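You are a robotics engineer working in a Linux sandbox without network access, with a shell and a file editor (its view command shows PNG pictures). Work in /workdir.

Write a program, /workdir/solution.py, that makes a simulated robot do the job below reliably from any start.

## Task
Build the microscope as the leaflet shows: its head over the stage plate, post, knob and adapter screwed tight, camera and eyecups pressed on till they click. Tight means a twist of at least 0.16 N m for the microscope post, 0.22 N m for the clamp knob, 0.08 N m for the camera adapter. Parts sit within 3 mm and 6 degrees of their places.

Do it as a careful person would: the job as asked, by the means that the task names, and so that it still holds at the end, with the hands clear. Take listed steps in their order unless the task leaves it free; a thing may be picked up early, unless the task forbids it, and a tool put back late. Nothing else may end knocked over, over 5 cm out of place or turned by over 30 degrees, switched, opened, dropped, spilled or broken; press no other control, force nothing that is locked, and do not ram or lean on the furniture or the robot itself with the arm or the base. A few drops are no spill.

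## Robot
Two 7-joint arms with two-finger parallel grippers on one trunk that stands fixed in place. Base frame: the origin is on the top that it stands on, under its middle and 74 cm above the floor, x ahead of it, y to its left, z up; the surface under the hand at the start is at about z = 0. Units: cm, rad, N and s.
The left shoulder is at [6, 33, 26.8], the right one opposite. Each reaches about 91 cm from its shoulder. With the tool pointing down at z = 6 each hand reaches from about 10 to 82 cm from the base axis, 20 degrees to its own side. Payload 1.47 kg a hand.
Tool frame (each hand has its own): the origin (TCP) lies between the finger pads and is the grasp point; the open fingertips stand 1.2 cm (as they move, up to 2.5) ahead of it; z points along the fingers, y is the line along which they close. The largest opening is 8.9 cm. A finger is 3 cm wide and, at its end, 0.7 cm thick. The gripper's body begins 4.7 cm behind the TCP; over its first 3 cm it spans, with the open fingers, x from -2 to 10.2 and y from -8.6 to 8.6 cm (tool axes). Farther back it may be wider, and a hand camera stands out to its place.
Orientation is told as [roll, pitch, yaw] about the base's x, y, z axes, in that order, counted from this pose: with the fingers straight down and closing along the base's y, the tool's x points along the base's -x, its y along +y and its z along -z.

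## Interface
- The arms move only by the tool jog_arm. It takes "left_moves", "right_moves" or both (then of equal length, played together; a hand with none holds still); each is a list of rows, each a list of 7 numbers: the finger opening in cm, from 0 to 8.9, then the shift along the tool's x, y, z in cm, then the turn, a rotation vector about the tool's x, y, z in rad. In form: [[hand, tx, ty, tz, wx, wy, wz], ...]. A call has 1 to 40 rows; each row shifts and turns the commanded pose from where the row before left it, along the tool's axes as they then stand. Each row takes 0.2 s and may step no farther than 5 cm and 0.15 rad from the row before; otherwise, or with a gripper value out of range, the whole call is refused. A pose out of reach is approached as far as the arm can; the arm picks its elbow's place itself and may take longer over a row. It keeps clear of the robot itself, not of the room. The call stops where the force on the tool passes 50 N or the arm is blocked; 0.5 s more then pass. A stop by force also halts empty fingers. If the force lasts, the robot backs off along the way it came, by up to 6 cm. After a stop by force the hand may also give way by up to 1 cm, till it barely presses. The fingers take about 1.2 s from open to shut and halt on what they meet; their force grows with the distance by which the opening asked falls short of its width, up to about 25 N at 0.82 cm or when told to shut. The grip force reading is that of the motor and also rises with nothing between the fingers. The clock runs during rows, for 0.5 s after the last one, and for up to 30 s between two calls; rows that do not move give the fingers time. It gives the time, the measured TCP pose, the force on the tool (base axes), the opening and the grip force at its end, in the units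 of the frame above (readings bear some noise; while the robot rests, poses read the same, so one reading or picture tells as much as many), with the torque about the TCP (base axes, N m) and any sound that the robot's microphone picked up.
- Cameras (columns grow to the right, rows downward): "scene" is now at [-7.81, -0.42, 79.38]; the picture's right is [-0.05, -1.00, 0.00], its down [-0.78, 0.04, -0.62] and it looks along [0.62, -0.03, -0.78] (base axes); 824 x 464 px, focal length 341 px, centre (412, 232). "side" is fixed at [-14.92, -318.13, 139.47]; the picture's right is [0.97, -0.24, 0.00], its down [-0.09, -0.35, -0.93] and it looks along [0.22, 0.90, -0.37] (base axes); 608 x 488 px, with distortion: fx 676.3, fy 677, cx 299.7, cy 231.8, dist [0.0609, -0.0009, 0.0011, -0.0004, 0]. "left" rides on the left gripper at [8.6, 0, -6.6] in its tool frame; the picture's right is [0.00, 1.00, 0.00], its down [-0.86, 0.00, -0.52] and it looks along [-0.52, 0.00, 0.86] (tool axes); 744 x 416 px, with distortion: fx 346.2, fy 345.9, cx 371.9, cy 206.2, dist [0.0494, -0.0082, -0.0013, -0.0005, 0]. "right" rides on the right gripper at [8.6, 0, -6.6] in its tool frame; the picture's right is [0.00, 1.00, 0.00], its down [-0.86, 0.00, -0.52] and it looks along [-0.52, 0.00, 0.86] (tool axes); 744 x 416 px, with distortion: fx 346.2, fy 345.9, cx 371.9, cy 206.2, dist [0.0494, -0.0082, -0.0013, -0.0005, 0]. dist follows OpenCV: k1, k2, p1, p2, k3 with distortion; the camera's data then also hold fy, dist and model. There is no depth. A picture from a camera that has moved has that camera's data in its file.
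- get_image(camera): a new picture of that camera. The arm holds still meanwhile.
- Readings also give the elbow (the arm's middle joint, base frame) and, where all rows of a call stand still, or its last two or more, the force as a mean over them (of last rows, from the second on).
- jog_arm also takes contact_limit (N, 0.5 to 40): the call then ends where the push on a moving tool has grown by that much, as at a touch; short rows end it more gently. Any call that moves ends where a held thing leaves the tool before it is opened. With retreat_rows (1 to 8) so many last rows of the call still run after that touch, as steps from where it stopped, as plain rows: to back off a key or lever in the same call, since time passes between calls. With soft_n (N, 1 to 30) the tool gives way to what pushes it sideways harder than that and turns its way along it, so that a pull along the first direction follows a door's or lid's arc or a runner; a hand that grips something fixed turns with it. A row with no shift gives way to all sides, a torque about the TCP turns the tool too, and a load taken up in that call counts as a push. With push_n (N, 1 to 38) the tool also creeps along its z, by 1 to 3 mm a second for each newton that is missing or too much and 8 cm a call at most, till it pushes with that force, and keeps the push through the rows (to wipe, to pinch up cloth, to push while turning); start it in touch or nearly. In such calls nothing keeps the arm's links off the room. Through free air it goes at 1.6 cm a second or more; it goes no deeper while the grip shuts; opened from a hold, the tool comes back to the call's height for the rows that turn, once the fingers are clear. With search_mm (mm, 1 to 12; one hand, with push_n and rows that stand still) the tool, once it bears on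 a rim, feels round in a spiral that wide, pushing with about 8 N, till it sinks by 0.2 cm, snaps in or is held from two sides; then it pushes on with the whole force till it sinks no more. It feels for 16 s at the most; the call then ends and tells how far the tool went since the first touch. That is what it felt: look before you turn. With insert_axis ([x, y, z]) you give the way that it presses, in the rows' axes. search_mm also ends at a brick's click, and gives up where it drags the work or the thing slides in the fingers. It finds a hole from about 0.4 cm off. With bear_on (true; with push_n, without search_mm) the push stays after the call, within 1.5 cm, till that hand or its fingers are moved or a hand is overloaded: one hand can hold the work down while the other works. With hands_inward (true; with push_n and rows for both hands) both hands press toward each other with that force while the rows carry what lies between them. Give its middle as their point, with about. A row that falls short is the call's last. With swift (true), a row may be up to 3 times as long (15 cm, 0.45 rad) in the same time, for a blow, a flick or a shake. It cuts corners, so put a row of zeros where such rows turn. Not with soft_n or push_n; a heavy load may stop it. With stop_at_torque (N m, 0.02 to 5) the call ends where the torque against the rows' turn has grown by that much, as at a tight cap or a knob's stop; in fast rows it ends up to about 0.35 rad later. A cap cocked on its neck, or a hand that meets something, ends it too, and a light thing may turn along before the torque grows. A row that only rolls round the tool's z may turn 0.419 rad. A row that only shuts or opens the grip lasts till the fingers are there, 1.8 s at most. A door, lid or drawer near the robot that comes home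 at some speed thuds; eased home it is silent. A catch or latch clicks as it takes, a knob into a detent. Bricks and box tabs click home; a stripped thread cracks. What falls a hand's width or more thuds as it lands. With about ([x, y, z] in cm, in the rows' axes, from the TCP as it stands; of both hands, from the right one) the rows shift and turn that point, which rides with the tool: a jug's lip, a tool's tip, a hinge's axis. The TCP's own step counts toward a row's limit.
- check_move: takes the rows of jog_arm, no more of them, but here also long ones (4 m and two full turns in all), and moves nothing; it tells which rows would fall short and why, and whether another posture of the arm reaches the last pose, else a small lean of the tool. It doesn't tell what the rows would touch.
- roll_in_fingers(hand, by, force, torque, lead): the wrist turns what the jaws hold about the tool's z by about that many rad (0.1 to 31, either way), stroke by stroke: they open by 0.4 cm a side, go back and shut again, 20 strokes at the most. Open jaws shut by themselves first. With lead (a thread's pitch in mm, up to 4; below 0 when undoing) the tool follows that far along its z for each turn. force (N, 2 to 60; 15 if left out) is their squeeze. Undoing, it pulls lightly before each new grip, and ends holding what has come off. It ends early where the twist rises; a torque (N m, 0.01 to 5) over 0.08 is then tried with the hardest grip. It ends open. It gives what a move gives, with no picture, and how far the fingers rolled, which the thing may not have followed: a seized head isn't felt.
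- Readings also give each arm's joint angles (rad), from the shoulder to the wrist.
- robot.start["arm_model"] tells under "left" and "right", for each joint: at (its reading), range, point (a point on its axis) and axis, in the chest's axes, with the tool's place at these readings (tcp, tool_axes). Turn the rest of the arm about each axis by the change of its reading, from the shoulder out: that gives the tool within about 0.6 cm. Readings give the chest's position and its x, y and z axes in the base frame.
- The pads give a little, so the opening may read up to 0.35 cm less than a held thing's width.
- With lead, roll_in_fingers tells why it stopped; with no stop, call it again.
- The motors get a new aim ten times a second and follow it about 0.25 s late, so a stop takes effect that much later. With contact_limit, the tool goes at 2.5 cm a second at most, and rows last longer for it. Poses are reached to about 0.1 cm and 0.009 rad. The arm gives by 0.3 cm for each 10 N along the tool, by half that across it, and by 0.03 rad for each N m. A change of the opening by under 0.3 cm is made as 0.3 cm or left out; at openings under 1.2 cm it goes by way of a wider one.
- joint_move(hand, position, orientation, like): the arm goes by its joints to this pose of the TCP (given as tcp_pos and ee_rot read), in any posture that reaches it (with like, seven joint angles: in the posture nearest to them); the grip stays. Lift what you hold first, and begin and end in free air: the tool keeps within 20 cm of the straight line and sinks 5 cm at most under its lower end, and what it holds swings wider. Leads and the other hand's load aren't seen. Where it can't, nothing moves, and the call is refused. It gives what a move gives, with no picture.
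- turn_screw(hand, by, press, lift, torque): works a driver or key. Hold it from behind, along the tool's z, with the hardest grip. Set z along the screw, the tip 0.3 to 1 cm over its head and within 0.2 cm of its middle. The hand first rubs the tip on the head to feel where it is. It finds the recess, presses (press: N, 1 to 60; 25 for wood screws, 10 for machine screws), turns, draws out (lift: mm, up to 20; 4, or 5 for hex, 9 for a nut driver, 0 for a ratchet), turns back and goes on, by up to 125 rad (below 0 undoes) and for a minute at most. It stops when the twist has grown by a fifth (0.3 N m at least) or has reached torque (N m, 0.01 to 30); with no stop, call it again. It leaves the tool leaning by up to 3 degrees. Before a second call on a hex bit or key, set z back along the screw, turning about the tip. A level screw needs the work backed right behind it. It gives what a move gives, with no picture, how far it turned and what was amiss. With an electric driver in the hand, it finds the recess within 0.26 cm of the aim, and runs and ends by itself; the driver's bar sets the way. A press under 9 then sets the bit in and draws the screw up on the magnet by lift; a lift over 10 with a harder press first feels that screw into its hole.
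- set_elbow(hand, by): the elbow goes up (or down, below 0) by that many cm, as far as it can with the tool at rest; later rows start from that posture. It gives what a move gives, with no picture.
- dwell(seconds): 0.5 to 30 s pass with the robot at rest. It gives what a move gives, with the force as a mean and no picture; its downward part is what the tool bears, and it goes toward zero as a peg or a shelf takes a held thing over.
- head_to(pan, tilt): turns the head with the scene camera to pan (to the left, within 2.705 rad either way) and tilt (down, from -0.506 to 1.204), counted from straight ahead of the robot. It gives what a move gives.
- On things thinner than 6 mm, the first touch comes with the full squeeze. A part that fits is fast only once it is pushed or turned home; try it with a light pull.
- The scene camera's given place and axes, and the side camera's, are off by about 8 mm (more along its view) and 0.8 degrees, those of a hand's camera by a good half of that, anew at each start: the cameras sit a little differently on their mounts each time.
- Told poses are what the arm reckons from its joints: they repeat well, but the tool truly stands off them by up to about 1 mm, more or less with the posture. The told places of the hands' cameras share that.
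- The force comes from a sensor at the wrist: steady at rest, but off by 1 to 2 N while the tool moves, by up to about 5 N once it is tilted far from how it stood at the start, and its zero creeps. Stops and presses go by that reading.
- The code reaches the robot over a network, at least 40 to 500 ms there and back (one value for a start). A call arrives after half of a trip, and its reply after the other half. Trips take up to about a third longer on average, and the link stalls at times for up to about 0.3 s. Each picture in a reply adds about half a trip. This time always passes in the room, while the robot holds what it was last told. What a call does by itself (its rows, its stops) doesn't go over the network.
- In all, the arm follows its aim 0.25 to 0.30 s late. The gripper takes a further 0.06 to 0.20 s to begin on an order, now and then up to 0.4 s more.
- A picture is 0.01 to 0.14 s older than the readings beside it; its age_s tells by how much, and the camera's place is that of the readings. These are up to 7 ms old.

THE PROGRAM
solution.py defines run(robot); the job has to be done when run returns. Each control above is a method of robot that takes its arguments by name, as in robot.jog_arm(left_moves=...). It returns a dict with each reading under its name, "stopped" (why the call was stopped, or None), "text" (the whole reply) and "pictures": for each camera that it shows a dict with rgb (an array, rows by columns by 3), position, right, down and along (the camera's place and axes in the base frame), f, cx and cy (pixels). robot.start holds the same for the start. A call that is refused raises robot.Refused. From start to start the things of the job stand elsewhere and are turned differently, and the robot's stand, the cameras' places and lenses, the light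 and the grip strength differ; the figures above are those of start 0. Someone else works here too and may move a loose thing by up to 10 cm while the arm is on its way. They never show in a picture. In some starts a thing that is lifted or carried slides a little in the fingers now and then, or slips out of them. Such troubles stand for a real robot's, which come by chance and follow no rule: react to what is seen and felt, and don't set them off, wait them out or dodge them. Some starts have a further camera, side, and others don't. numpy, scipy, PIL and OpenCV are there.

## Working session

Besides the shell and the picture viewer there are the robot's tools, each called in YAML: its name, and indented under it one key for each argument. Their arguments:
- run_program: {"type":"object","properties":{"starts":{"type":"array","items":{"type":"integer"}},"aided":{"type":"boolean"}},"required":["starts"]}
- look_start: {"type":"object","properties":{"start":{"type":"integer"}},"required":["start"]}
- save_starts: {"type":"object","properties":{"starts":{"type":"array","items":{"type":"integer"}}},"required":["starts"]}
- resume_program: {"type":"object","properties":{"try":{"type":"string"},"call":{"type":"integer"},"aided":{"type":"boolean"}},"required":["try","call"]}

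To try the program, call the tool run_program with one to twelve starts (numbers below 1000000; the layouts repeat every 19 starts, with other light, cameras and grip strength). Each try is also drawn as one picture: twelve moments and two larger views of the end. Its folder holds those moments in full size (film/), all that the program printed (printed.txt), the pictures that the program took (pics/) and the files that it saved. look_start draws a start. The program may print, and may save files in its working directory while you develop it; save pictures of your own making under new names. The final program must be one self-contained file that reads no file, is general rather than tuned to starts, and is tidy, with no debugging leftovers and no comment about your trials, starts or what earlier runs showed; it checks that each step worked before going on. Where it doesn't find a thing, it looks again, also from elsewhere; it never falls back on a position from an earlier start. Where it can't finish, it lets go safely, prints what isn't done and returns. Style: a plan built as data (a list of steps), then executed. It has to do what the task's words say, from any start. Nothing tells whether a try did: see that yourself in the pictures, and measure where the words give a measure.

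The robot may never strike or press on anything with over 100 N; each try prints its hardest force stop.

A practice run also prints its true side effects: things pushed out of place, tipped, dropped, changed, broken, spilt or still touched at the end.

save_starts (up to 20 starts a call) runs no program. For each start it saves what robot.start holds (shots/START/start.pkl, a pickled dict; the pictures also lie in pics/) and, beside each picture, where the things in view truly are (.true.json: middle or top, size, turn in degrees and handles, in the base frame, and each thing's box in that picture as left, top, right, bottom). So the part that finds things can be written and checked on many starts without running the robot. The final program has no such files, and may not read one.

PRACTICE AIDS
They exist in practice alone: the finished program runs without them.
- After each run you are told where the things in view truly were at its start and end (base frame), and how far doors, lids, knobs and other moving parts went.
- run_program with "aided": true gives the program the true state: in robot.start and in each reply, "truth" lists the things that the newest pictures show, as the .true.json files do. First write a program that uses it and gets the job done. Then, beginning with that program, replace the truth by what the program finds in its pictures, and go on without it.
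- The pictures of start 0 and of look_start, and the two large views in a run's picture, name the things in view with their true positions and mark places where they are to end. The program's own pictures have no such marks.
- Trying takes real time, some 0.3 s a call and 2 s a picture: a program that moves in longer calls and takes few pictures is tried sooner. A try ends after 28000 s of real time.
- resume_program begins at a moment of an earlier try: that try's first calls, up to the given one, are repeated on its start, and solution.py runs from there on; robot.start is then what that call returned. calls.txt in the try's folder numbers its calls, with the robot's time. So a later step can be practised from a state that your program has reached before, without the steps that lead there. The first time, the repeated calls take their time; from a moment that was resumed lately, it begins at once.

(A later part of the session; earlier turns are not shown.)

```bash
cd /workdir; cat src/f_survey.py src/g_grips.py src/h_plan.py
```

```text
# ---------------------------------------------------------------- finding things

MAT_COLOUR = np.array([0.425, 0.68, 0.535])


def white_of(views):
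    """How a camera reads white, judged by the green mat, since white itself may be overexposed."""
    rgb = np.vstack([view.raw[::2, ::2].reshape(-1, 3) for view in views]).astype(float)
    green = (rgb[:, 1] > 1.25 * rgb[:, 0]) & (rgb[:, 1] > 1.08 * rgb[:, 2]) & (rgb[:, 1] > 30)
    return np.percentile(rgb[green], 80, axis=0) / MAT_COLOUR if green.sum() > 200 else np.percentile(rgb, 90, axis=0)


def seek_base(views, low, high, cell):
    """The rough pose of the white base on its green mat, with a score."""
    pattern = [block('green', (-14, 14), (-16, 16), (0, MAT_TOP)), *(s.moved(pose(Z * MAT_TOP)) for s in MODELS['base'])]
    score, T = Chart(views, low, high, cell).seek(pattern, np.arange(-0.3, 0.31, 0.05), 1)[0]
    return score, shifted(T, Z * MAT_TOP)


def calibrate(hand, views, base):
    """Finds how the hand's camera really sits, and the base's pose, from views of the base."""
    hand.white = white_of(views)
    for view in views:
        view.set_white(hand.white)
    base = seek_base(views, base[:2, 3] - 20, base[:2, 3] + 20, 0.3)[1]
    prior = np.array([0.4, 0.4, 0.4, 0.01, 0.01, 0.01, 1, 1, 0.05, 1e-3, 1e-3, 0.03])
    values, strength = np.zeros(12), 0.0
    for reach in (14, 9, 5, 3, 2):
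        outlines = outlines_of(views, MODELS['base'], nudged(base, values[6:]))
        for outline in outlines:
            outline.search(nudged(base, values[6:]), reach)

        def slips(trial):
            return [o.slip(nudged(base, trial[6:]), nudged(o.view.told, trial[:6])) for o in outlines]

        values, _ = settle(outlines, slips, max(0.7, reach / 2), prior / 2, values)
        strength = support(outlines, slips(values))
        hand.mount = nudged(np.eye(4), values[:6])
        for view in views:
            view.set_mount(hand.mount)
    return nudged(base, values[6:]), strength


def resting(kind, axes):
    """The pose at the origin in which a model that is turned by `axes` stands on z = 0."""
    points = hull_points(kind) @ np.transpose(axes)
    return pose(-np.r_[(points.min(0) + points.max(0))[:2] / 2, points[:, 2].min()], axes)


def usual_rests(kind):
    """How a part lies when it is laid out."""
    if kind == 'lamp':
        return [resting(kind, spin(X * s * PI / 2 - s * X * 0.04)) for s in (-1, 1)]
    if kind == 'post':
        return [shifted(resting(kind, spin(Y * PI / 2)), Z * 0.45)]
    return [resting(kind, np.eye(3))]


def staging_rests(kind):
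    """How a part may be put down for a new grip."""
    return usual_rests(kind) if kind == 'lamp' else [resting(kind, np.eye(3))]


def all_rests(kind):
    """How a part may lie, also after a fall."""
    if kind == 'lamp':
        return usual_rests(kind)
    turns = [0 * X, Y * PI / 2] + ([] if kind in ('sleeve', 'stage plate', 'post') else [Y * PI])
    turns += [] if kind in ROUND else [-Y * PI / 2, X * PI / 2, -X * PI / 2]
    return [resting(kind, spin(turn)) for turn in turns] + usual_rests(kind) * (kind == 'post')


def freedom_on_ground(kind, T, shift, lift, tilt, turn):
    """The motions of a part at rest that a fit may use, as columns in the part's own axes."""
    back, middle = T[:3, :3].T, Thing(kind, np.eye(4)).middle()
    columns = [np.r_[back @ v, 0, 0, 0] for v in (X * shift, Y * shift, Z * lift)]
    for v in (X * tilt, Y * tilt, Z * turn):
        about = back @ v * ((1, 1, 0) if kind in ROUND else 1)
        columns.append(np.r_[np.cross(middle, about), about])
    return np.transpose(columns)


def fit_on_ground(bench, views, kind, T, others, reaches=(6, 3, 2), shift=0.6):
    """Fits a part that rests near pose T; it may lean where the ground under it isn't level."""
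    heights = bench.ground(apply(T, hull_points(kind))[:, :2] + np.array([(0.6, 0.6), (-0.6, -0.6)])[:, None])
    lift, tilt = (0.5, 0.3) if np.ptp(heights) else (0.15, 0.04)
    return fit(views, MODELS[kind], T, freedom_on_ground(kind, T, shift, lift, tilt, 0.2), others, reaches)


def overlap(a, b):
    """How deep two things reach into each other, their hollows counted as filled."""
    return max(-clearance([s.filled() for s in two.solids()], carried(model_balls(one.kind), one.T[None]),
                          model_balls(one.kind)[:, 3])[0] for one, two in ((a, b), (b, a)))


def hidden_share(view, thing, others=()):
    """How much of a thing lies outside a view or behind the fingers or other solids."""
    points = apply(thing.T, hull_points(thing.kind)[::5])
    depth = first_hit([*view.screens, *others], view.eye, unit(points - view.eye))[0]
    return np.mean(~view.inside(view.project(points), 10) | (depth < np.linalg.norm(points - view.eye, axis=1) - 0.5))


def best_views(views, thing, others, count=3):
    """The views that show a thing nearest and most fully."""
    return sorted(views, key=lambda view: np.linalg.norm(thing.middle() - view.eye)
                  * (1 + 4 * hidden_share(view, thing, others)))[:count]


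def seek_part(bench, chart, kind, rests, known, count=4):
    """How well a part is seen at its likeliest place that no known thing takes up, and its fitted pose there."""
    found = []
    for rest in rests:
        solids = [s.moved(rest) for s in MODELS[kind]]
        upright = kind in ROUND and abs(rest[2, 2]) > 0.9
        for score, T in chart.seek(solids, [0.0] if upright else np.arange(36) * PI / 18, 3 * count):
            if all(overlap(Thing(kind, T @ rest), other) < 0.8 for other in known):
                found.append((score, T @ rest))
    others, fitted = [s for thing in known for s in thing.solids()], []
    for score, T in sorted(found, key=lambda f: -f[0])[:count]:
        views = best_views(chart.views, Thing(kind, T), others)
        T, strength = fit_on_ground(bench, views, kind, T, others)
        fitted.append((strength * max(score, 0) ** 0.5 * (1.15 if T[2, 2] > 0.8 else 1), strength, T))
    return max(fitted, key=lambda f: f[0], default=(0, 0.0, bench.one('mat').T @ pose((0, -40, 0))))[1:]


def find_leaflet(views, mat):
    """How well the easel is seen at its likeliest place behind the mat, and its pose there."""
    chart = Chart(views, (5, -55), (mat[0, 3] - 5, 50), 0.6)
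    behind = chart.grid[..., 0] < mat[0, 3] - 23.5
    fits = [fit(views, MODELS['leaflet'], T, freedom_on_ground('leaflet', T, 3, 0.01, 0.001, 0.1), (), (20, 10, 5, 2))
            for _, T in chart.seek(MODELS['leaflet'], np.arange(-0.5, 0.51, 0.035), 4, 3, behind)]
    return max(fits, key=lambda f: f[1])[::-1]

# ---------------------------------------------------------------- grips

SPREADS = (1.4, 0.8)
APPROACH = 7.0
LIFT = 5.0
REGRIP_COST = 2.5
GIVE = {'eyecup': 1.7}


@dataclass(frozen=True, eq=False)
class Grip:
    """The tool's pose in a part's frame, the part's width there, and how little the grip is liked.

    `roll` is the turn about the part's own axis that the closing fingers will take out.
    """
    T: np.ndarray
    width: float
    cost: float
    roll: float = 0.0

    @property
    def held(self):
        return turned(-Z * self.roll) @ self.T

    @property
    def axial(self):
        return self.T[2, 2] < -0.999


def pinch(width, lean, corner, x, z, cost=0.0, frame=np.eye(4)):
    """The two grips, camera ahead and behind, whose fingers lean from the z axis of a frame in the part by `lean`.

    They close along the frame's y. The point of the fingertips' edge that is `corner` off its middle (above 0: the
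    upper side) lies at x and z.
    """
    T = frame @ pose((x, 0, z), spin(Y * lean) @ TOOL_DOWN) @ pose((-corner, 0, -fingertip(width)))
    return [Grip(T @ turned(Z * flip), width, cost) for flip in (0, PI)]


def round_grips(width, tip, low, leans, liked=0.0):
    """Grips on a round part from straight above, tips at height `tip`, and leaning, their low corner at `low`."""
    return [pinch(width, 0, 0, 0, tip, liked)[0],
            *(grip for lean in leans for grip in pinch(width, lean, -1.5, max(0.25, 1.4 - 1.7 * lean), low, 0.3 + lean))]


def lamp_grips():
    """From above on the head and slanted on the foot, for the socket; the others free a lamp from a tight place."""
    grips = pinch(1.68, 0, 0, 1.9, 5.2, 1.0)
    for side in (turned(Z * PI / 2), turned(-Z * PI / 2)):
        for lean, z in ((0.5, 2.5), (0.65, 2.8), (0.8, 3.1), (0.95, 3.3)):
            grips += pinch(1.17, lean, 1.5, -0.42, z, 1.5 * abs(lean - 0.8), side)
        for x, shallow in ((-0.42, 1.0), (-0.15, 2.0), (0.12, 4.0)):
            for lean, corner, z, cost in ((1.0, 1.5, 1.6, 1), (1.3, 1.5, 3.3, 0), (1.3, 1.5, 1.8, 1), (PI / 2, 0, 2.1, 0),
                                          (PI / 2, 0, 3.3, 0.5), (PI / 2, 0, 0.3, 1), (1.85, -1.5, 0.6, 0),
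                                          (1.85, -1.5, 1.9, 0.5), (2.2, -1.5, 0.9, 0.5), (2.2, -1.5, 2.2, 1)):
                grips += pinch(1.17, lean, corner, x, z, shallow + cost, side)
        for roll in (-0.35, 0.35):
            for lean, corner, z in ((1.3, 1.5, 3.3), (PI / 2, 0, 1.7), (1.85, -1.5, 0.6)):
                grips += [Grip(turned(Z * roll) @ grip.T, 1.5, 4.0, roll) for grip in pinch(1.5, lean, corner, -0.42, z, 0, side)]
        for lean, corner, z in ((1.2, 1.5, 7.0), (PI / 2, 0, 6.0), (1.95, -1.5, 5.0)):
            grips += pinch(3.35, lean, corner, -0.45, z, 4.0, pose(X * 1.42) @ side)
    return grips


def focus_arm_grips():
    """Across the focus knobs, from the collar to the block's front, across the block's top, and across the collar."""
    grips = pinch(3.8, 0, 0, 3.25, 5.05, 3.0)
    for lean in (0, -0.3, 0.3, -0.6, 0.6):
        sin, cos, cost = math.sin(lean), math.cos(lean), 2 * abs(lean)
        grips += pinch(7.26, lean, 0, 3.25 - 1.5 * sin, 3.3 - 1.5 * cos, cost)
        grips += pinch(6.82, lean, 0, -1.3 * sin, 4.3 - 1.3 * cos, 1.0 + cost, pose(X * 1.45, spin(Z * PI / 2)))
    return grips + pinch(3.94, 0, 0, -0.3, 3.0, 3.0) + pinch(3.94, -0.5, 0, 0.1, 3.3, 3.0)


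GRIPS = {
    'stage plate': [pinch(5.8, 0, 0, 0, 0.38)[0], *pinch(5.8, 0.2, -1.5, 1.2, 0.12, 2.0)],
    'lamp': lamp_grips(),
    'post': [pinch(2.49, 0, 0, 0, 13.6)[0],
             *(grip for lean in (0.75, 0.9, 1.05, 1.2) for deep, cost in ((1.4, 0), (1.05, 1.0))
               for grip in pinch(2.49, lean, 1.5, -deep, 10.5, cost + abs(lean - 0.9)))],
    'sleeve': [pinch(3.34, 0, 0, 0, 8.0, 1.0)[0],
               *(grip for lean in (0.65, 0.8, 1.0, 1.2)
                 for grip in pinch(3.34, lean, 0, -1.3 * math.sin(lean), 8.6 - 1.3 * math.cos(lean), lean))],
    'focus arm': focus_arm_grips(),
    'knob': round_grips(3.56, 0.4, 0.15, (0.25, 0.5, 0.8)),
    'head': [grip for lean in (0, -0.25, -0.5) for grip in pinch(5.8, lean, 0, -0.6, 5.4, 2 * abs(lean))],
    'adapter': round_grips(3.4, 0.6, 0.3, (0.25, 0.5, 0.8)),
    'camera': round_grips(3.94, 0.7, 0.4, (0.25, 0.5, 0.8)),
    'eyepiece': round_grips(3.08, 2.1, 2.0, (0.5, 0.65, 0.8, 0.95, 1.1), 1.0),
    'eyecup': round_grips(3.44, 0.2, 0.15, (0.5, 0.65, 0.8, 0.95, 1.1), 1.0),
}


def alike(kind, T):
    """The poses in which a part looks the same as at T."""
    return np.array([T @ turned(Z * yaw) for yaw in (np.arange(24) * PI / 12 if kind in ROUND else [0.0])])


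def backed(tools, distance):
    return tools @ pose((0, 0, -distance))


@dataclass
class Access:
    """For each of several tool poses: its cost, the opening to come and go with, and the postures short of it."""
    cost: np.ndarray
    opening: np.ndarray
    open_joints: np.ndarray
    shut_joints: np.ndarray


def access(bench, hands, tools, width, lead, but):
    """How each hand gets at tool poses: with open fingers along the tool, and with a part along the vector `lead`."""
    def least_room(poses, opening):
        return bench.gripper_room(np.concatenate(poses), opening, but).reshape(len(poses), -1).min(0)

    openings = np.minimum(width + np.array(SPREADS), WIDE_OPEN)
    index = np.flatnonzero(tools[:, 2, 2] < 0.1)
    index = index[least_room([tools[index]], width) > -0.06] if len(index) else index
    opening = np.zeros(len(tools))
    results = [Access(np.full(len(tools), np.inf), opening, *np.zeros((2, len(tools), 7))) for _ in hands]
    if len(index):
        near = tools[index]
        opened = np.array([least_room([backed(near, d) for d in (0, 1, 2.2, 4, APPROACH)], o) for o in openings])
        shut = least_room([shifted(near, s * lead) for s in np.linspace(0, 1, 3 + int(np.linalg.norm(lead) / 2.5))], width)
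        ends = np.minimum(least_room([backed(near, APPROACH)], openings[0]), least_room([shifted(near, lead)], width))
        squeeze = np.where(opened > 0.03, 1.5 * ramp(opened, 0.8, 0.03) + np.array([[0], [0.7]]), np.inf)
        tight = squeeze.min(0) + 2 * ramp(shut, 0.1, -0.06) + ramp(ends, 2, 0.7)
        opening[index] = openings[squeeze.argmin(0)]
        free = np.isfinite(tight) & (shut > -0.06) & (ends > 0.7)
        index, tight = index[free], tight[free]
    for hand, result in zip(hands, results) if len(index) else ():
        joints, cost = bench.postures(hand, tools[index])
        result.open_joints[index], open_cost = bench.postures(hand, backed(tools[index], APPROACH), joints)
        result.shut_joints[index], shut_cost = bench.postures(hand, shifted(tools[index], lead), joints)
        result.cost[index] = tight + np.max([cost, open_cost, shut_cost], 0)
    return results


def grip_costs(bench, kind, poses, lead, grips, but):
    """The cost of holding a part at each of the poses, as an array over grips, hands and poses."""
    variants = np.concatenate([alike(kind, T) for T in poses])
    costs, widths = np.zeros((len(grips), 2, len(poses))), np.array([grip.width for grip in grips])
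    for width in np.unique(widths):
        same = np.flatnonzero(widths == width)
        results = access(bench, bench.hands, np.concatenate([variants @ grips[i].T for i in same]), width, lead, but)
        for h, result in enumerate(results):
            costs[same, h] = result.cost.reshape(len(same), len(poses), -1).min(-1)
    return costs + np.array([grip.cost / 2 for grip in grips])[:, None, None]


def free_poses(bench, thing, spot_count=12):
    """Poses on level ground, with room around them, at which a part can be put down; and how cramped each is."""
    kind, mat, base = thing.kind, bench.one('mat'), bench.one('base')
    solids = bench.solids([thing, mat, base]) + base.solids()[1:]
    spots = apply(mat.T, [(x, y, 0) for x in np.arange(-16.5, 13, 1.5) for y in np.arange(-45, 46, 1.5)])[:, :2]
    around = spots[:, None] + 2.9 * np.array([(1, 1), (1, -1), (-1, 1), (-1, -1)])
    spots = np.c_[spots, bench.ground(spots)][np.ptp(bench.ground(around), axis=1) == 0]
    room = clearance(solids, (spots + 0.3 * Z)[:, None], np.zeros(1), 9.0)
    worth, poses = np.where(room > 3, room - 0.08 * np.linalg.norm(spots[:, :2] - (50, 0), axis=1), -np.inf), []
    while spot_count and np.isfinite(worth).any():
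        spot, spot_count = spots[worth.argmax()], spot_count - 1
        worth[np.linalg.norm(spots - spot, axis=1) < 6] = -np.inf
        poses += [pose(spot) @ turned(Z * yaw) @ rest for rest in staging_rests(kind)
                  for yaw in ([0.0] if kind in ROUND and abs(rest[2, 2]) > 0.9 else np.arange(12) * PI / 6)]
    poses = np.reshape([T for T in poses if kind in ROUND or T[2, :3] @ thing.T[2, :3] > -0.5], (-1, 4, 4))
    balls = model_balls(kind)
    footprints = carried(balls, poses)[..., :2]
    heights = np.concatenate([bench.ground(footprints + 0.9 * np.array(d)) for d in ((1, 1), (-1, -1))], 1)
    room = clearance(solids, carried(balls, poses), balls[:, 3], 5.0)
    fits = (np.ptp(heights, axis=1) == 0) & (room > 0.9)
    return poses[fits], 2 * ramp(room[fits], 5, 0.9)


@dataclass
class Leg:
    """A leg of a part's way: the hand and grip that take it, and the pose that it is brought to, in a seat or free."""
    cost: float
    thing: Thing
    hand: Hand = None
    grip: Grip = None
    T: np.ndarray = None
    in_seat: bool = False


def way_out(thing):
    """The straight way on which a part is lifted from where it is."""
    return thing.T[:3, 2] * (thing.sunk + 1.5) if thing.sunk else LIFT * Z


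def taking_costs(bench, thing, but=()):
    grips = GRIPS[thing.kind]
    failures = np.array([[thing.failed.count((hand, grip)) for hand in bench.hands] for grip in grips])
    return grip_costs(bench, thing.kind, [thing.T], way_out(thing), grips, [thing, *but])[..., 0] + failures ** 2


def best_leg(bench, thing, costs, poses, seat_count):
    """The leg of least cost, from an array over grips, hands and poses; the first poses are those in the seat."""
    grip, hand, index = np.unravel_index(costs.argmin(), costs.shape)
    return Leg(costs.min(), thing, bench.hands[hand], GRIPS[thing.kind][grip], poses[index], index < seat_count)


def leg_to_a_stop(bench, thing, leaving=None, seat_stops=()):
    """The first leg of the best way on which a part is put down for new grips.

    `leaving` holds the cost of each grip and hand at the seat; without it, the way ends at the first stop.
    """
    grips, taking = GRIPS[thing.kind], taking_costs(bench, thing)
    poses, cramped = free_poses(bench, thing)
    poses, cramped = [*seat_stops, *poses], np.r_[np.ones(len(seat_stops)), cramped] + REGRIP_COST
    if not np.isfinite(taking).any() or not poses:
        return Leg(np.inf, thing)
    liked = [i for i, grip in enumerate(grips) if leaving is not None and grip.cost <= 1 and grip.T[2, 2] < -0.5]
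    used = sorted({*np.argsort(taking.min(1))[:5], *liked})
    there = np.full((*taking.shape, len(poses)), np.inf)
    there[used] = grip_costs(bench, thing.kind, poses, LIFT * Z, [grips[i] for i in used], [thing])
    onward, exits = there + cramped, leaving
    for _ in range(0 if leaving is None else 3):
        onward = there + cramped + (there + exits[..., None]).min((0, 1))
        exits = np.minimum(leaving, onward.min(-1))
    return best_leg(bench, thing, taking[..., None] + onward, poses, len(seat_stops))


def leg_to_make_room(bench, things):
    """The best leg that moves aside a loose part which hinders the fingers at the things; its cost is net of the gain."""
    hindered = min(20.0, *(taking_costs(bench, thing).min() for thing in things))
    legs = [Leg(np.inf, things[0])]
    for thing in things if hindered > 5 else ():
        for other in bench.loose():
            if other is not thing and np.linalg.norm(other.middle() - thing.middle()) < 17:
                gain = hindered - taking_costs(bench, thing, [other]).min()
                if gain > 3:
                    legs.append(leg_to_a_stop(bench, other))
                    legs[-1].cost -= gain + REGRIP_COST
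    return min(legs, key=lambda leg: leg.cost)


def next_leg(bench, things, goal, lead, axial):
    """The next leg in bringing one of the things to a seat; with `axial`, the last grip must lie along its axis."""
    kind = things[0].kind
    leaving = grip_costs(bench, kind, [goal], lead, GRIPS[kind], things)[..., 0]
    leaving[[axial and not grip.axial for grip in GRIPS[kind]]] = np.inf
    legs = [best_leg(bench, thing, (taking_costs(bench, thing) + leaving)[..., None], [goal], 1) for thing in things]
    if min(leg.cost for leg in legs) > 7:
        clearing = leg_to_make_room(bench, things)
        if clearing.cost < 0:
            return clearing
        seat_stops = [goal @ turned(Z * k * PI / 2) for k in (1, 2, 3) if kind == 'lamp']
        legs += [leg_to_a_stop(bench, thing, leaving, seat_stops) for thing in things]
    return min(legs, key=lambda leg: leg.cost)
# ---------------------------------------------------------------- the plan


@dataclass(frozen=True, eq=False)
class Step:
    """A part goes to the pose `seat` in the frame of its host, the last `depth` cm of the way along its own axis.

    It is set in, screwed tight or pressed till it clicks; a thread or a catch first stops it `catch` cm short.
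    """
    name: str
    kind: str
    host: str
    seat: np.ndarray
    depth: float
    join: str = 'set'
    catch: float = 0.0
    torque: float = 0.0


SIDES = (('left', 1), ('right', -1))
PLAN = [
    Step('stage plate', 'stage plate', 'base', pose((STAGE_X, 0, BASE_TOP)), 0.3),
    *(Step(f'{side} lamp', 'lamp', 'base', pose((STAGE_X, s * SOCKET_Y, BASE_TOP), spin(-s * Z * PI / 2)), 1.4)
      for side, s in SIDES),
    Step('post', 'post', 'base', pose((STUD_X, 0, BASE_TOP)), 1.15, 'screw', 0.45, 0.16),
    Step('sleeve', 'sleeve', 'post', pose(), 18.05),
    Step('focus arm', 'focus arm', 'post', pose((0, 0, 11.0)), 7.05),
    Step('clamp knob', 'knob', 'post', pose((0, 0, 17.0)), 1.05, 'screw', 0.75, 0.22),
    Step('head', 'head', 'focus arm', pose((8.42, 0, -2.2)), 4.0),
    Step('camera adapter', 'adapter', 'head', pose((0, 0, 8.8)), 0.8, 'screw', 0.25, 0.08),
    Step('camera', 'camera', 'camera adapter', pose((0, 0, 3.0)), 0.78, 'click', 0.2),
    *(Step(f'{side} eyepiece', 'eyepiece', 'head', BRIDGE @ pose((0, s * TUBE_Y, TUBE_END - 1.8)), 1.8)
      for side, s in SIDES),
    *(Step(f'{side} eyecup', 'eyecup', f'{side} eyepiece', pose((0, 0, 4.37)), 0.63, 'click', 0.22) for side, s in SIDES),
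]
```

```bash
cd /workdir; cat src/i_lookout.py
```

```text
# ---------------------------------------------------------------- looking

SEEKING_ORDER = ('head', 'focus arm', 'sleeve', 'post', 'camera', 'knob', 'stage plate', 'eyepiece', 'eyepiece',
                 'adapter', 'lamp', 'lamp', 'eyecup', 'eyecup')
SEEN, WELL_SEEN = 0.2, 0.32
# Each station of a sweep: x and y of its target on the mat, and the camera's distance, heading and dip.
FIRST_SWEEP = ((0, 24, 38, PI / 2, 1.3), (-12, 24, 36, PI, 1.2), (0, 26, 38, -PI / 2, 1.3), (10, 22, 34, 0, 1.15))
SECOND_SWEEP = ((-18, 8, 34, PI, 1.3), (-12, 32, 28, 2.4, 1.2), (8, 36, 28, 0.8, 1.2), (12, 10, 28, 0, 1.3))


class Lookout:
    """Takes the hand cameras to where they see well, and keeps the bench's poses up to date."""

    def __init__(self, bench):
        self.bench = bench

    def look_along(self, hand, target, distance, heading, dip):
        """A view from about the given direction, or None."""
        changes = [(turn, -rise) for turn in (0, 0.3, -0.3, 0.6, -0.6) for rise in (0, 0.1, 0.2)]
        tools = [vantage(target, distance, heading + turn, dip + sink) for turn, sink in changes]
        index = self.bench.go_to_any(hand, tools, np.abs(changes) @ (6, 10))
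        return None if index is None else hand.look()

    def look_at(self, hand, thing, earlier=(), distance=18.0):
        """A view of a thing from a free side, unlike the sides that the `earlier` eyes see it from."""
        middle, others = thing.middle(), self.bench.solids([thing])
        points = apply(thing.T, hull_points(thing.kind)[::9])
        distance += 0.5 * np.linalg.norm(np.ptp(points, axis=0))
        tools = [vantage(middle, distance + farther, heading, dip) for farther in (0, 7)
                 for heading in np.arange(12) * PI / 6 for dip in (0.6, 0.8, 1.0, 1.25)]
        costs = []
        for tool in tools:
            eye = (tool @ CAMERA_MOUNT)[:3, 3]
            hidden = first_hit(others, eye, unit(points - eye))[0] < np.linalg.norm(points - eye, axis=1) - 0.5
            alike_view = sum(ramp(angle_between(eye - middle, other - middle), 0.9, 0.2) for other in earlier)
            costs.append(8 * hidden.mean() + 4 * alike_view + 0.2 * np.linalg.norm(eye - middle))
        if self.bench.go_to_any(hand, tools, np.array(costs)) is None:
            raise Trouble(f'the {hand.side} hand finds no view of the {thing.kind}')
        return hand.look()

    def look_twice(self, hand, thing):
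        first = self.look_at(hand, thing)
        return [first, self.look_at(hand, thing, [first.eye])]

    def sweep(self, hand, stations=FIRST_SWEEP):
        """Views of the hand's half of the bench."""
        side, mat = hand.outward, self.bench.one('mat').T
        views = [self.look_along(hand, apply(mat, (x, side * y + 2, 0)), distance, side * heading, dip)
                 for x, y, distance, heading, dip in stations]
        return [view for view in views if view]

    def sweep_all(self, first, stations):
        views = []
        for hand in (first, self.bench.other(first)):
            self.bench.give_way_to(hand)
            views += self.sweep(hand, stations)
        return views

    def assume_base(self, base):
        """Lays the bench out around the base, with wide berths for all that is not yet seen."""
        bench = self.bench
        base = pose((*base[:2, 3], MAT_TOP), spin(Z * yaw_of(base)))
        mat = shifted(base, -Z * MAT_TOP)
        bench.set_room(pose(mat[:3, 3]))
        bench.built['base'] = Thing('base', base, True)
        bench.things = [Thing('mat', mat), bench.built['base']]
        bench.unseen = [block('white', (-27, 24), (-42, 48), (0, 13), T=pose(mat[:3, 3])),
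                        *(s.moved(pose((mat[0, 3] - 25, y, 0))) for y in (-4, 4) for s in MODELS['leaflet'])]

    def seek_base_from_above(self, picture):
        scene = View(picture)
        scene.set_white(white_of([scene]))
        self.assume_base(pose(seek_base([scene], (25, -45), (80, 45), 0.5)[1][:3, 3]))

    def calibrate_on_base(self, hand):
        """Views of the base on which the hand's camera has been calibrated."""
        bench = self.bench
        for distance in (28, 34, 25):
            bench.give_way_to(hand)
            base = bench.one('base').T
            headings = (-hand.outward * PI / 2, PI, hand.outward * PI / 2)
            views = [view for heading in headings if (view := self.look_along(hand, apply(base, 1.3 * Z), distance, heading, 1.3))]
            base, strength = calibrate(hand, views, base) if len(views) > 1 else (base, 0.0)
            note('calibrated', hand.side, len(views), base[:2, 3], yaw_of(base), strength)
            if strength > 0.4:
                self.assume_base(base)
                return views
            hand.mount = np.eye(4)
            bench.park(hand)
            self.seek_base_from_above(hand.call('get_image', camera='scene')['pictures']['scene'])
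        raise Trouble('the base is not to be seen')

    def find_things(self, views):
        """The things that the views show, and whether all of them are seen well enough."""
        bench, mat = self.bench, self.bench.one('mat').T
        chart = Chart(views, mat[:2, 3] + (-30, -42), mat[:2, 3] + (25, 50), 0.25, bench.ground)
        found = [find_leaflet(views, mat)]
        known = [bench.one('base'), Thing('fixtures', mat), Thing('leaflet', found[0][1])]
        for kind in SEEKING_ORDER:
            found.append(seek_part(bench, chart, kind, usual_rests(kind), known))
            if found[-1][0] < SEEN:
                found[-1] = seek_part(bench, chart, kind, all_rests(kind), known)
            known.append(Thing(kind, found[-1][1]))
            note('found', kind, known[-1].T[:3, 3], found[-1][0])
        return known[1:], min(strength for strength, _ in found) >= SEEN

    def survey(self, picture):
        """Finds the base, calibrates both hand cameras on it, and finds the leaflet and the parts."""
        bench, views = self.bench, []
        self.seek_base_from_above(picture)
        for hand in sorted(bench.hands, key=lambda hand: abs(hand.T[1, 3] - bench.one('base').T[1, 3])):
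            views += self.calibrate_on_base(hand)
            views += self.sweep(hand)
        things, sure = self.find_things(views)
        if not sure:
            things, _ = self.find_things(views + self.sweep_all(hand, SECOND_SWEEP))
        bench.things, bench.unseen = bench.things + things, []

    def refit(self, thing, views):
        """Corrects a loose part's pose by close views; returns how well it is seen."""
        others = self.bench.solids([thing])
        if thing.sunk:
            T, strength = fit(views, MODELS[thing.kind], thing.T, freedom_on_ground(thing.kind, thing.T, 0.3, 0.5, 0.1, 0.1),
                              others, (8, 4, 2))
        else:
            T, strength = fit_on_ground(self.bench, views, thing.kind, thing.T, others, (8, 4, 2), 0.4)
        note('refit', thing.kind, (T - thing.T)[:3, 3], 'up', T[2, :3], strength)
        if strength >= SEEN:
            thing.T = T
        return strength

    def is_gone(self, thing, view):
        """Whether a view that should show a part shows that it is no longer in its place."""
        others = self.bench.solids([thing])
        if hidden_share(view, thing, others) > 0.6:
            return False
        T, strength = fit([view], MODELS[thing.kind], thing.T, np.array([0.3, 0.3, 0.3, 0.01, 0.01, 0.01]), others)
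        note('there', thing.kind, (T - thing.T)[:3, 3], strength)
        return strength < 0.15 or np.linalg.norm(np.cross(T[:3, 3] - thing.T[:3, 3], unit(thing.middle() - view.eye))) > 0.4

    def seek_near(self, thing, views, reach, rests, middle=None):
        """How well a part is seen at its likeliest place within `reach` of where it was, and its pose there."""
        bench, middle = self.bench, thing.middle()[:2] if middle is None else middle
        known = [other for other in bench.things if other is not thing and other.kind != 'mat']
        strength, T = seek_part(bench, Chart(views, middle - reach, middle + reach, 0.25, bench.ground), thing.kind, rests, known, 6)
        note('seek', thing.kind, None if T is None else T[:3, 2:].T, strength)
        return strength, T

    def find_again(self, thing, hand):
        """Looks for a part that has moved or fallen: first around where it was, then over the whole bench."""
        bench, rests = self.bench, all_rests(thing.kind)
        target = np.r_[thing.middle()[:2], 1.0]
        thing.T, thing.sunk = pose(target * (1, 1, 0)) @ rests[0], 0.0
        bench.unseen = [block('white', (-14, 14), (-14, 14), (0, 12), T=pose(target))]
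        try:
            bench.give_way_to(hand)
            views = [view for heading in (PI, hand.outward * PI / 2, -hand.outward * PI / 2)
                     if (view := self.look_along(hand, target, 34, heading, 1.25))]
            strength, T = self.seek_near(thing, views, 17, rests) if views else (0.0, None)
            for stations, enough in ((FIRST_SWEEP, WELL_SEEN), (SECOND_SWEEP, SEEN)):
                if strength < enough:
                    views += self.sweep_all(hand, stations)
                    strength, T = self.seek_near(thing, views, 48, rests, bench.one('mat').T[:2, 3])
        finally:
            bench.unseen = []
        if strength < SEEN:
            raise Trouble(f'the {thing.kind} is not to be found')
        thing.T = T

    def examine(self, hand, thing):
        """Finds a loose part's exact pose from two close views, and returns them."""
        for _ in range(2):
            self.bench.give_way_to(hand)
            views = self.look_twice(hand, thing)
            strength = self.refit(thing, views)
            if strength < 0.45 and not thing.sunk:
                other_strength, T = self.seek_near(thing, views, 13, all_rests(thing.kind))
                if other_strength > max(strength + 0.05, SEEN):
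                    thing.T = T
                    strength = self.refit(thing, views)
            if strength >= SEEN:
                return views
            self.find_again(thing, hand)
        raise Trouble(f'the {thing.kind} is not seen clearly')

    def refit_microscope(self, views, place, others=()):
        """Corrects the pose of all that is built so far as one body: its turn by the base, its place by what is near."""
        bench, frame = self.bench, pose(place)
        built = list(bench.built.values())
        for things, reach, turn, enough in (([bench.one('base')], np.inf, 0.03, WELL_SEEN), (built, 12, 0.002, SEEN)):
            solids = [s.moved(inverse(frame)) for thing in things for s in thing.solids()]
            solids = [s for s in solids if s.distance(np.zeros(3)) < reach]
            T, strength = fit(views, solids, frame, np.array([0.3, 0.3, 0.08, 0.002, 0.002, turn]),
                              [*bench.solids([*things, bench.one('mat')]), *others], (8, 4, 2))
            note('microscope', (T - frame)[:3, 3], yaw_of(T) * 57.3, strength)
            if strength >= enough:
                for thing in built:
                    thing.T = pose(T[:3, 3], spin(Z * yaw_of(T))) @ inverse(frame) @ thing.T

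    def refit_load(self, hand, view):
        """Corrects how the held part sits between the fingers, where it may have slid or tipped.

        One view tells distance poorly, so a small change along the line of sight is not believed.
        """
        thing, grip = hand.load, hand.grip
        at, axes = grip[:3, 3], grip[:3, :3].T
        shifts = [np.r_[axis * size, 0, 0, 0] for axis, size in zip(axes, (0.3, 0.1, 0.3))]
        turns = [np.r_[np.cross(at, axis), axis] * size for axis, size in zip(axes, (0.01, 0.06, 0.01))]
        was, freedom = view.tool @ inverse(grip), np.transpose(shifts + turns)
        T, strength = fit([view], MODELS[thing.kind], was, freedom, (), (4, 3, 2))
        slides = [np.eye(4), *(change for s in (-1, 1) for change in (pose(s * 0.7 * X), pose(s * 0.7 * Z), turned(s * 0.15 * Y)))]
        fits = [fit([view], MODELS[thing.kind], view.tool @ slide @ inverse(grip), freedom, (), (12, 6, 3, 2)) for slide in slides]
        note('load fits', strength, np.array([f[1] for f in fits]))
        T, strength = max([(T, 1.2 * strength), *fits], key=lambda f: f[1])
        moved, sight = apply(T, at) - apply(was, at), unit(apply(was, at) - view.eye)
        T = shifted(T, -sight * (moved @ sight) * ramp(np.linalg.norm(moved), 0.45, 0.25))
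        note('load', thing.kind, (inverse(view.tool) @ T @ grip)[:3, 3], spin_vector((inverse(view.tool) @ T @ grip)[:3, :3]), 'sight', moved @ sight, strength)
        if strength >= SEEN:
            hand.grip = inverse(T) @ view.tool

    def seat_error(self, step, thing, views):
        """Fits a part at its seat; returns how well it is seen there, and its shift and turn from the seat."""
        bench = self.bench
        seat, others = bench.seat_of(step), bench.solids([thing])
        T, strength = fit(views, MODELS[thing.kind], seat, freedom_on_ground(thing.kind, seat, 0.3, 0.3, 0.05, 0.1), others)
        error = inverse(seat) @ T
        note('seated', step.name, error[:3, 3], spin_vector(error[:3, :3]) * 57.3, strength)
        return strength, error[:3, 3], spin_vector(error[:3, :3])
```

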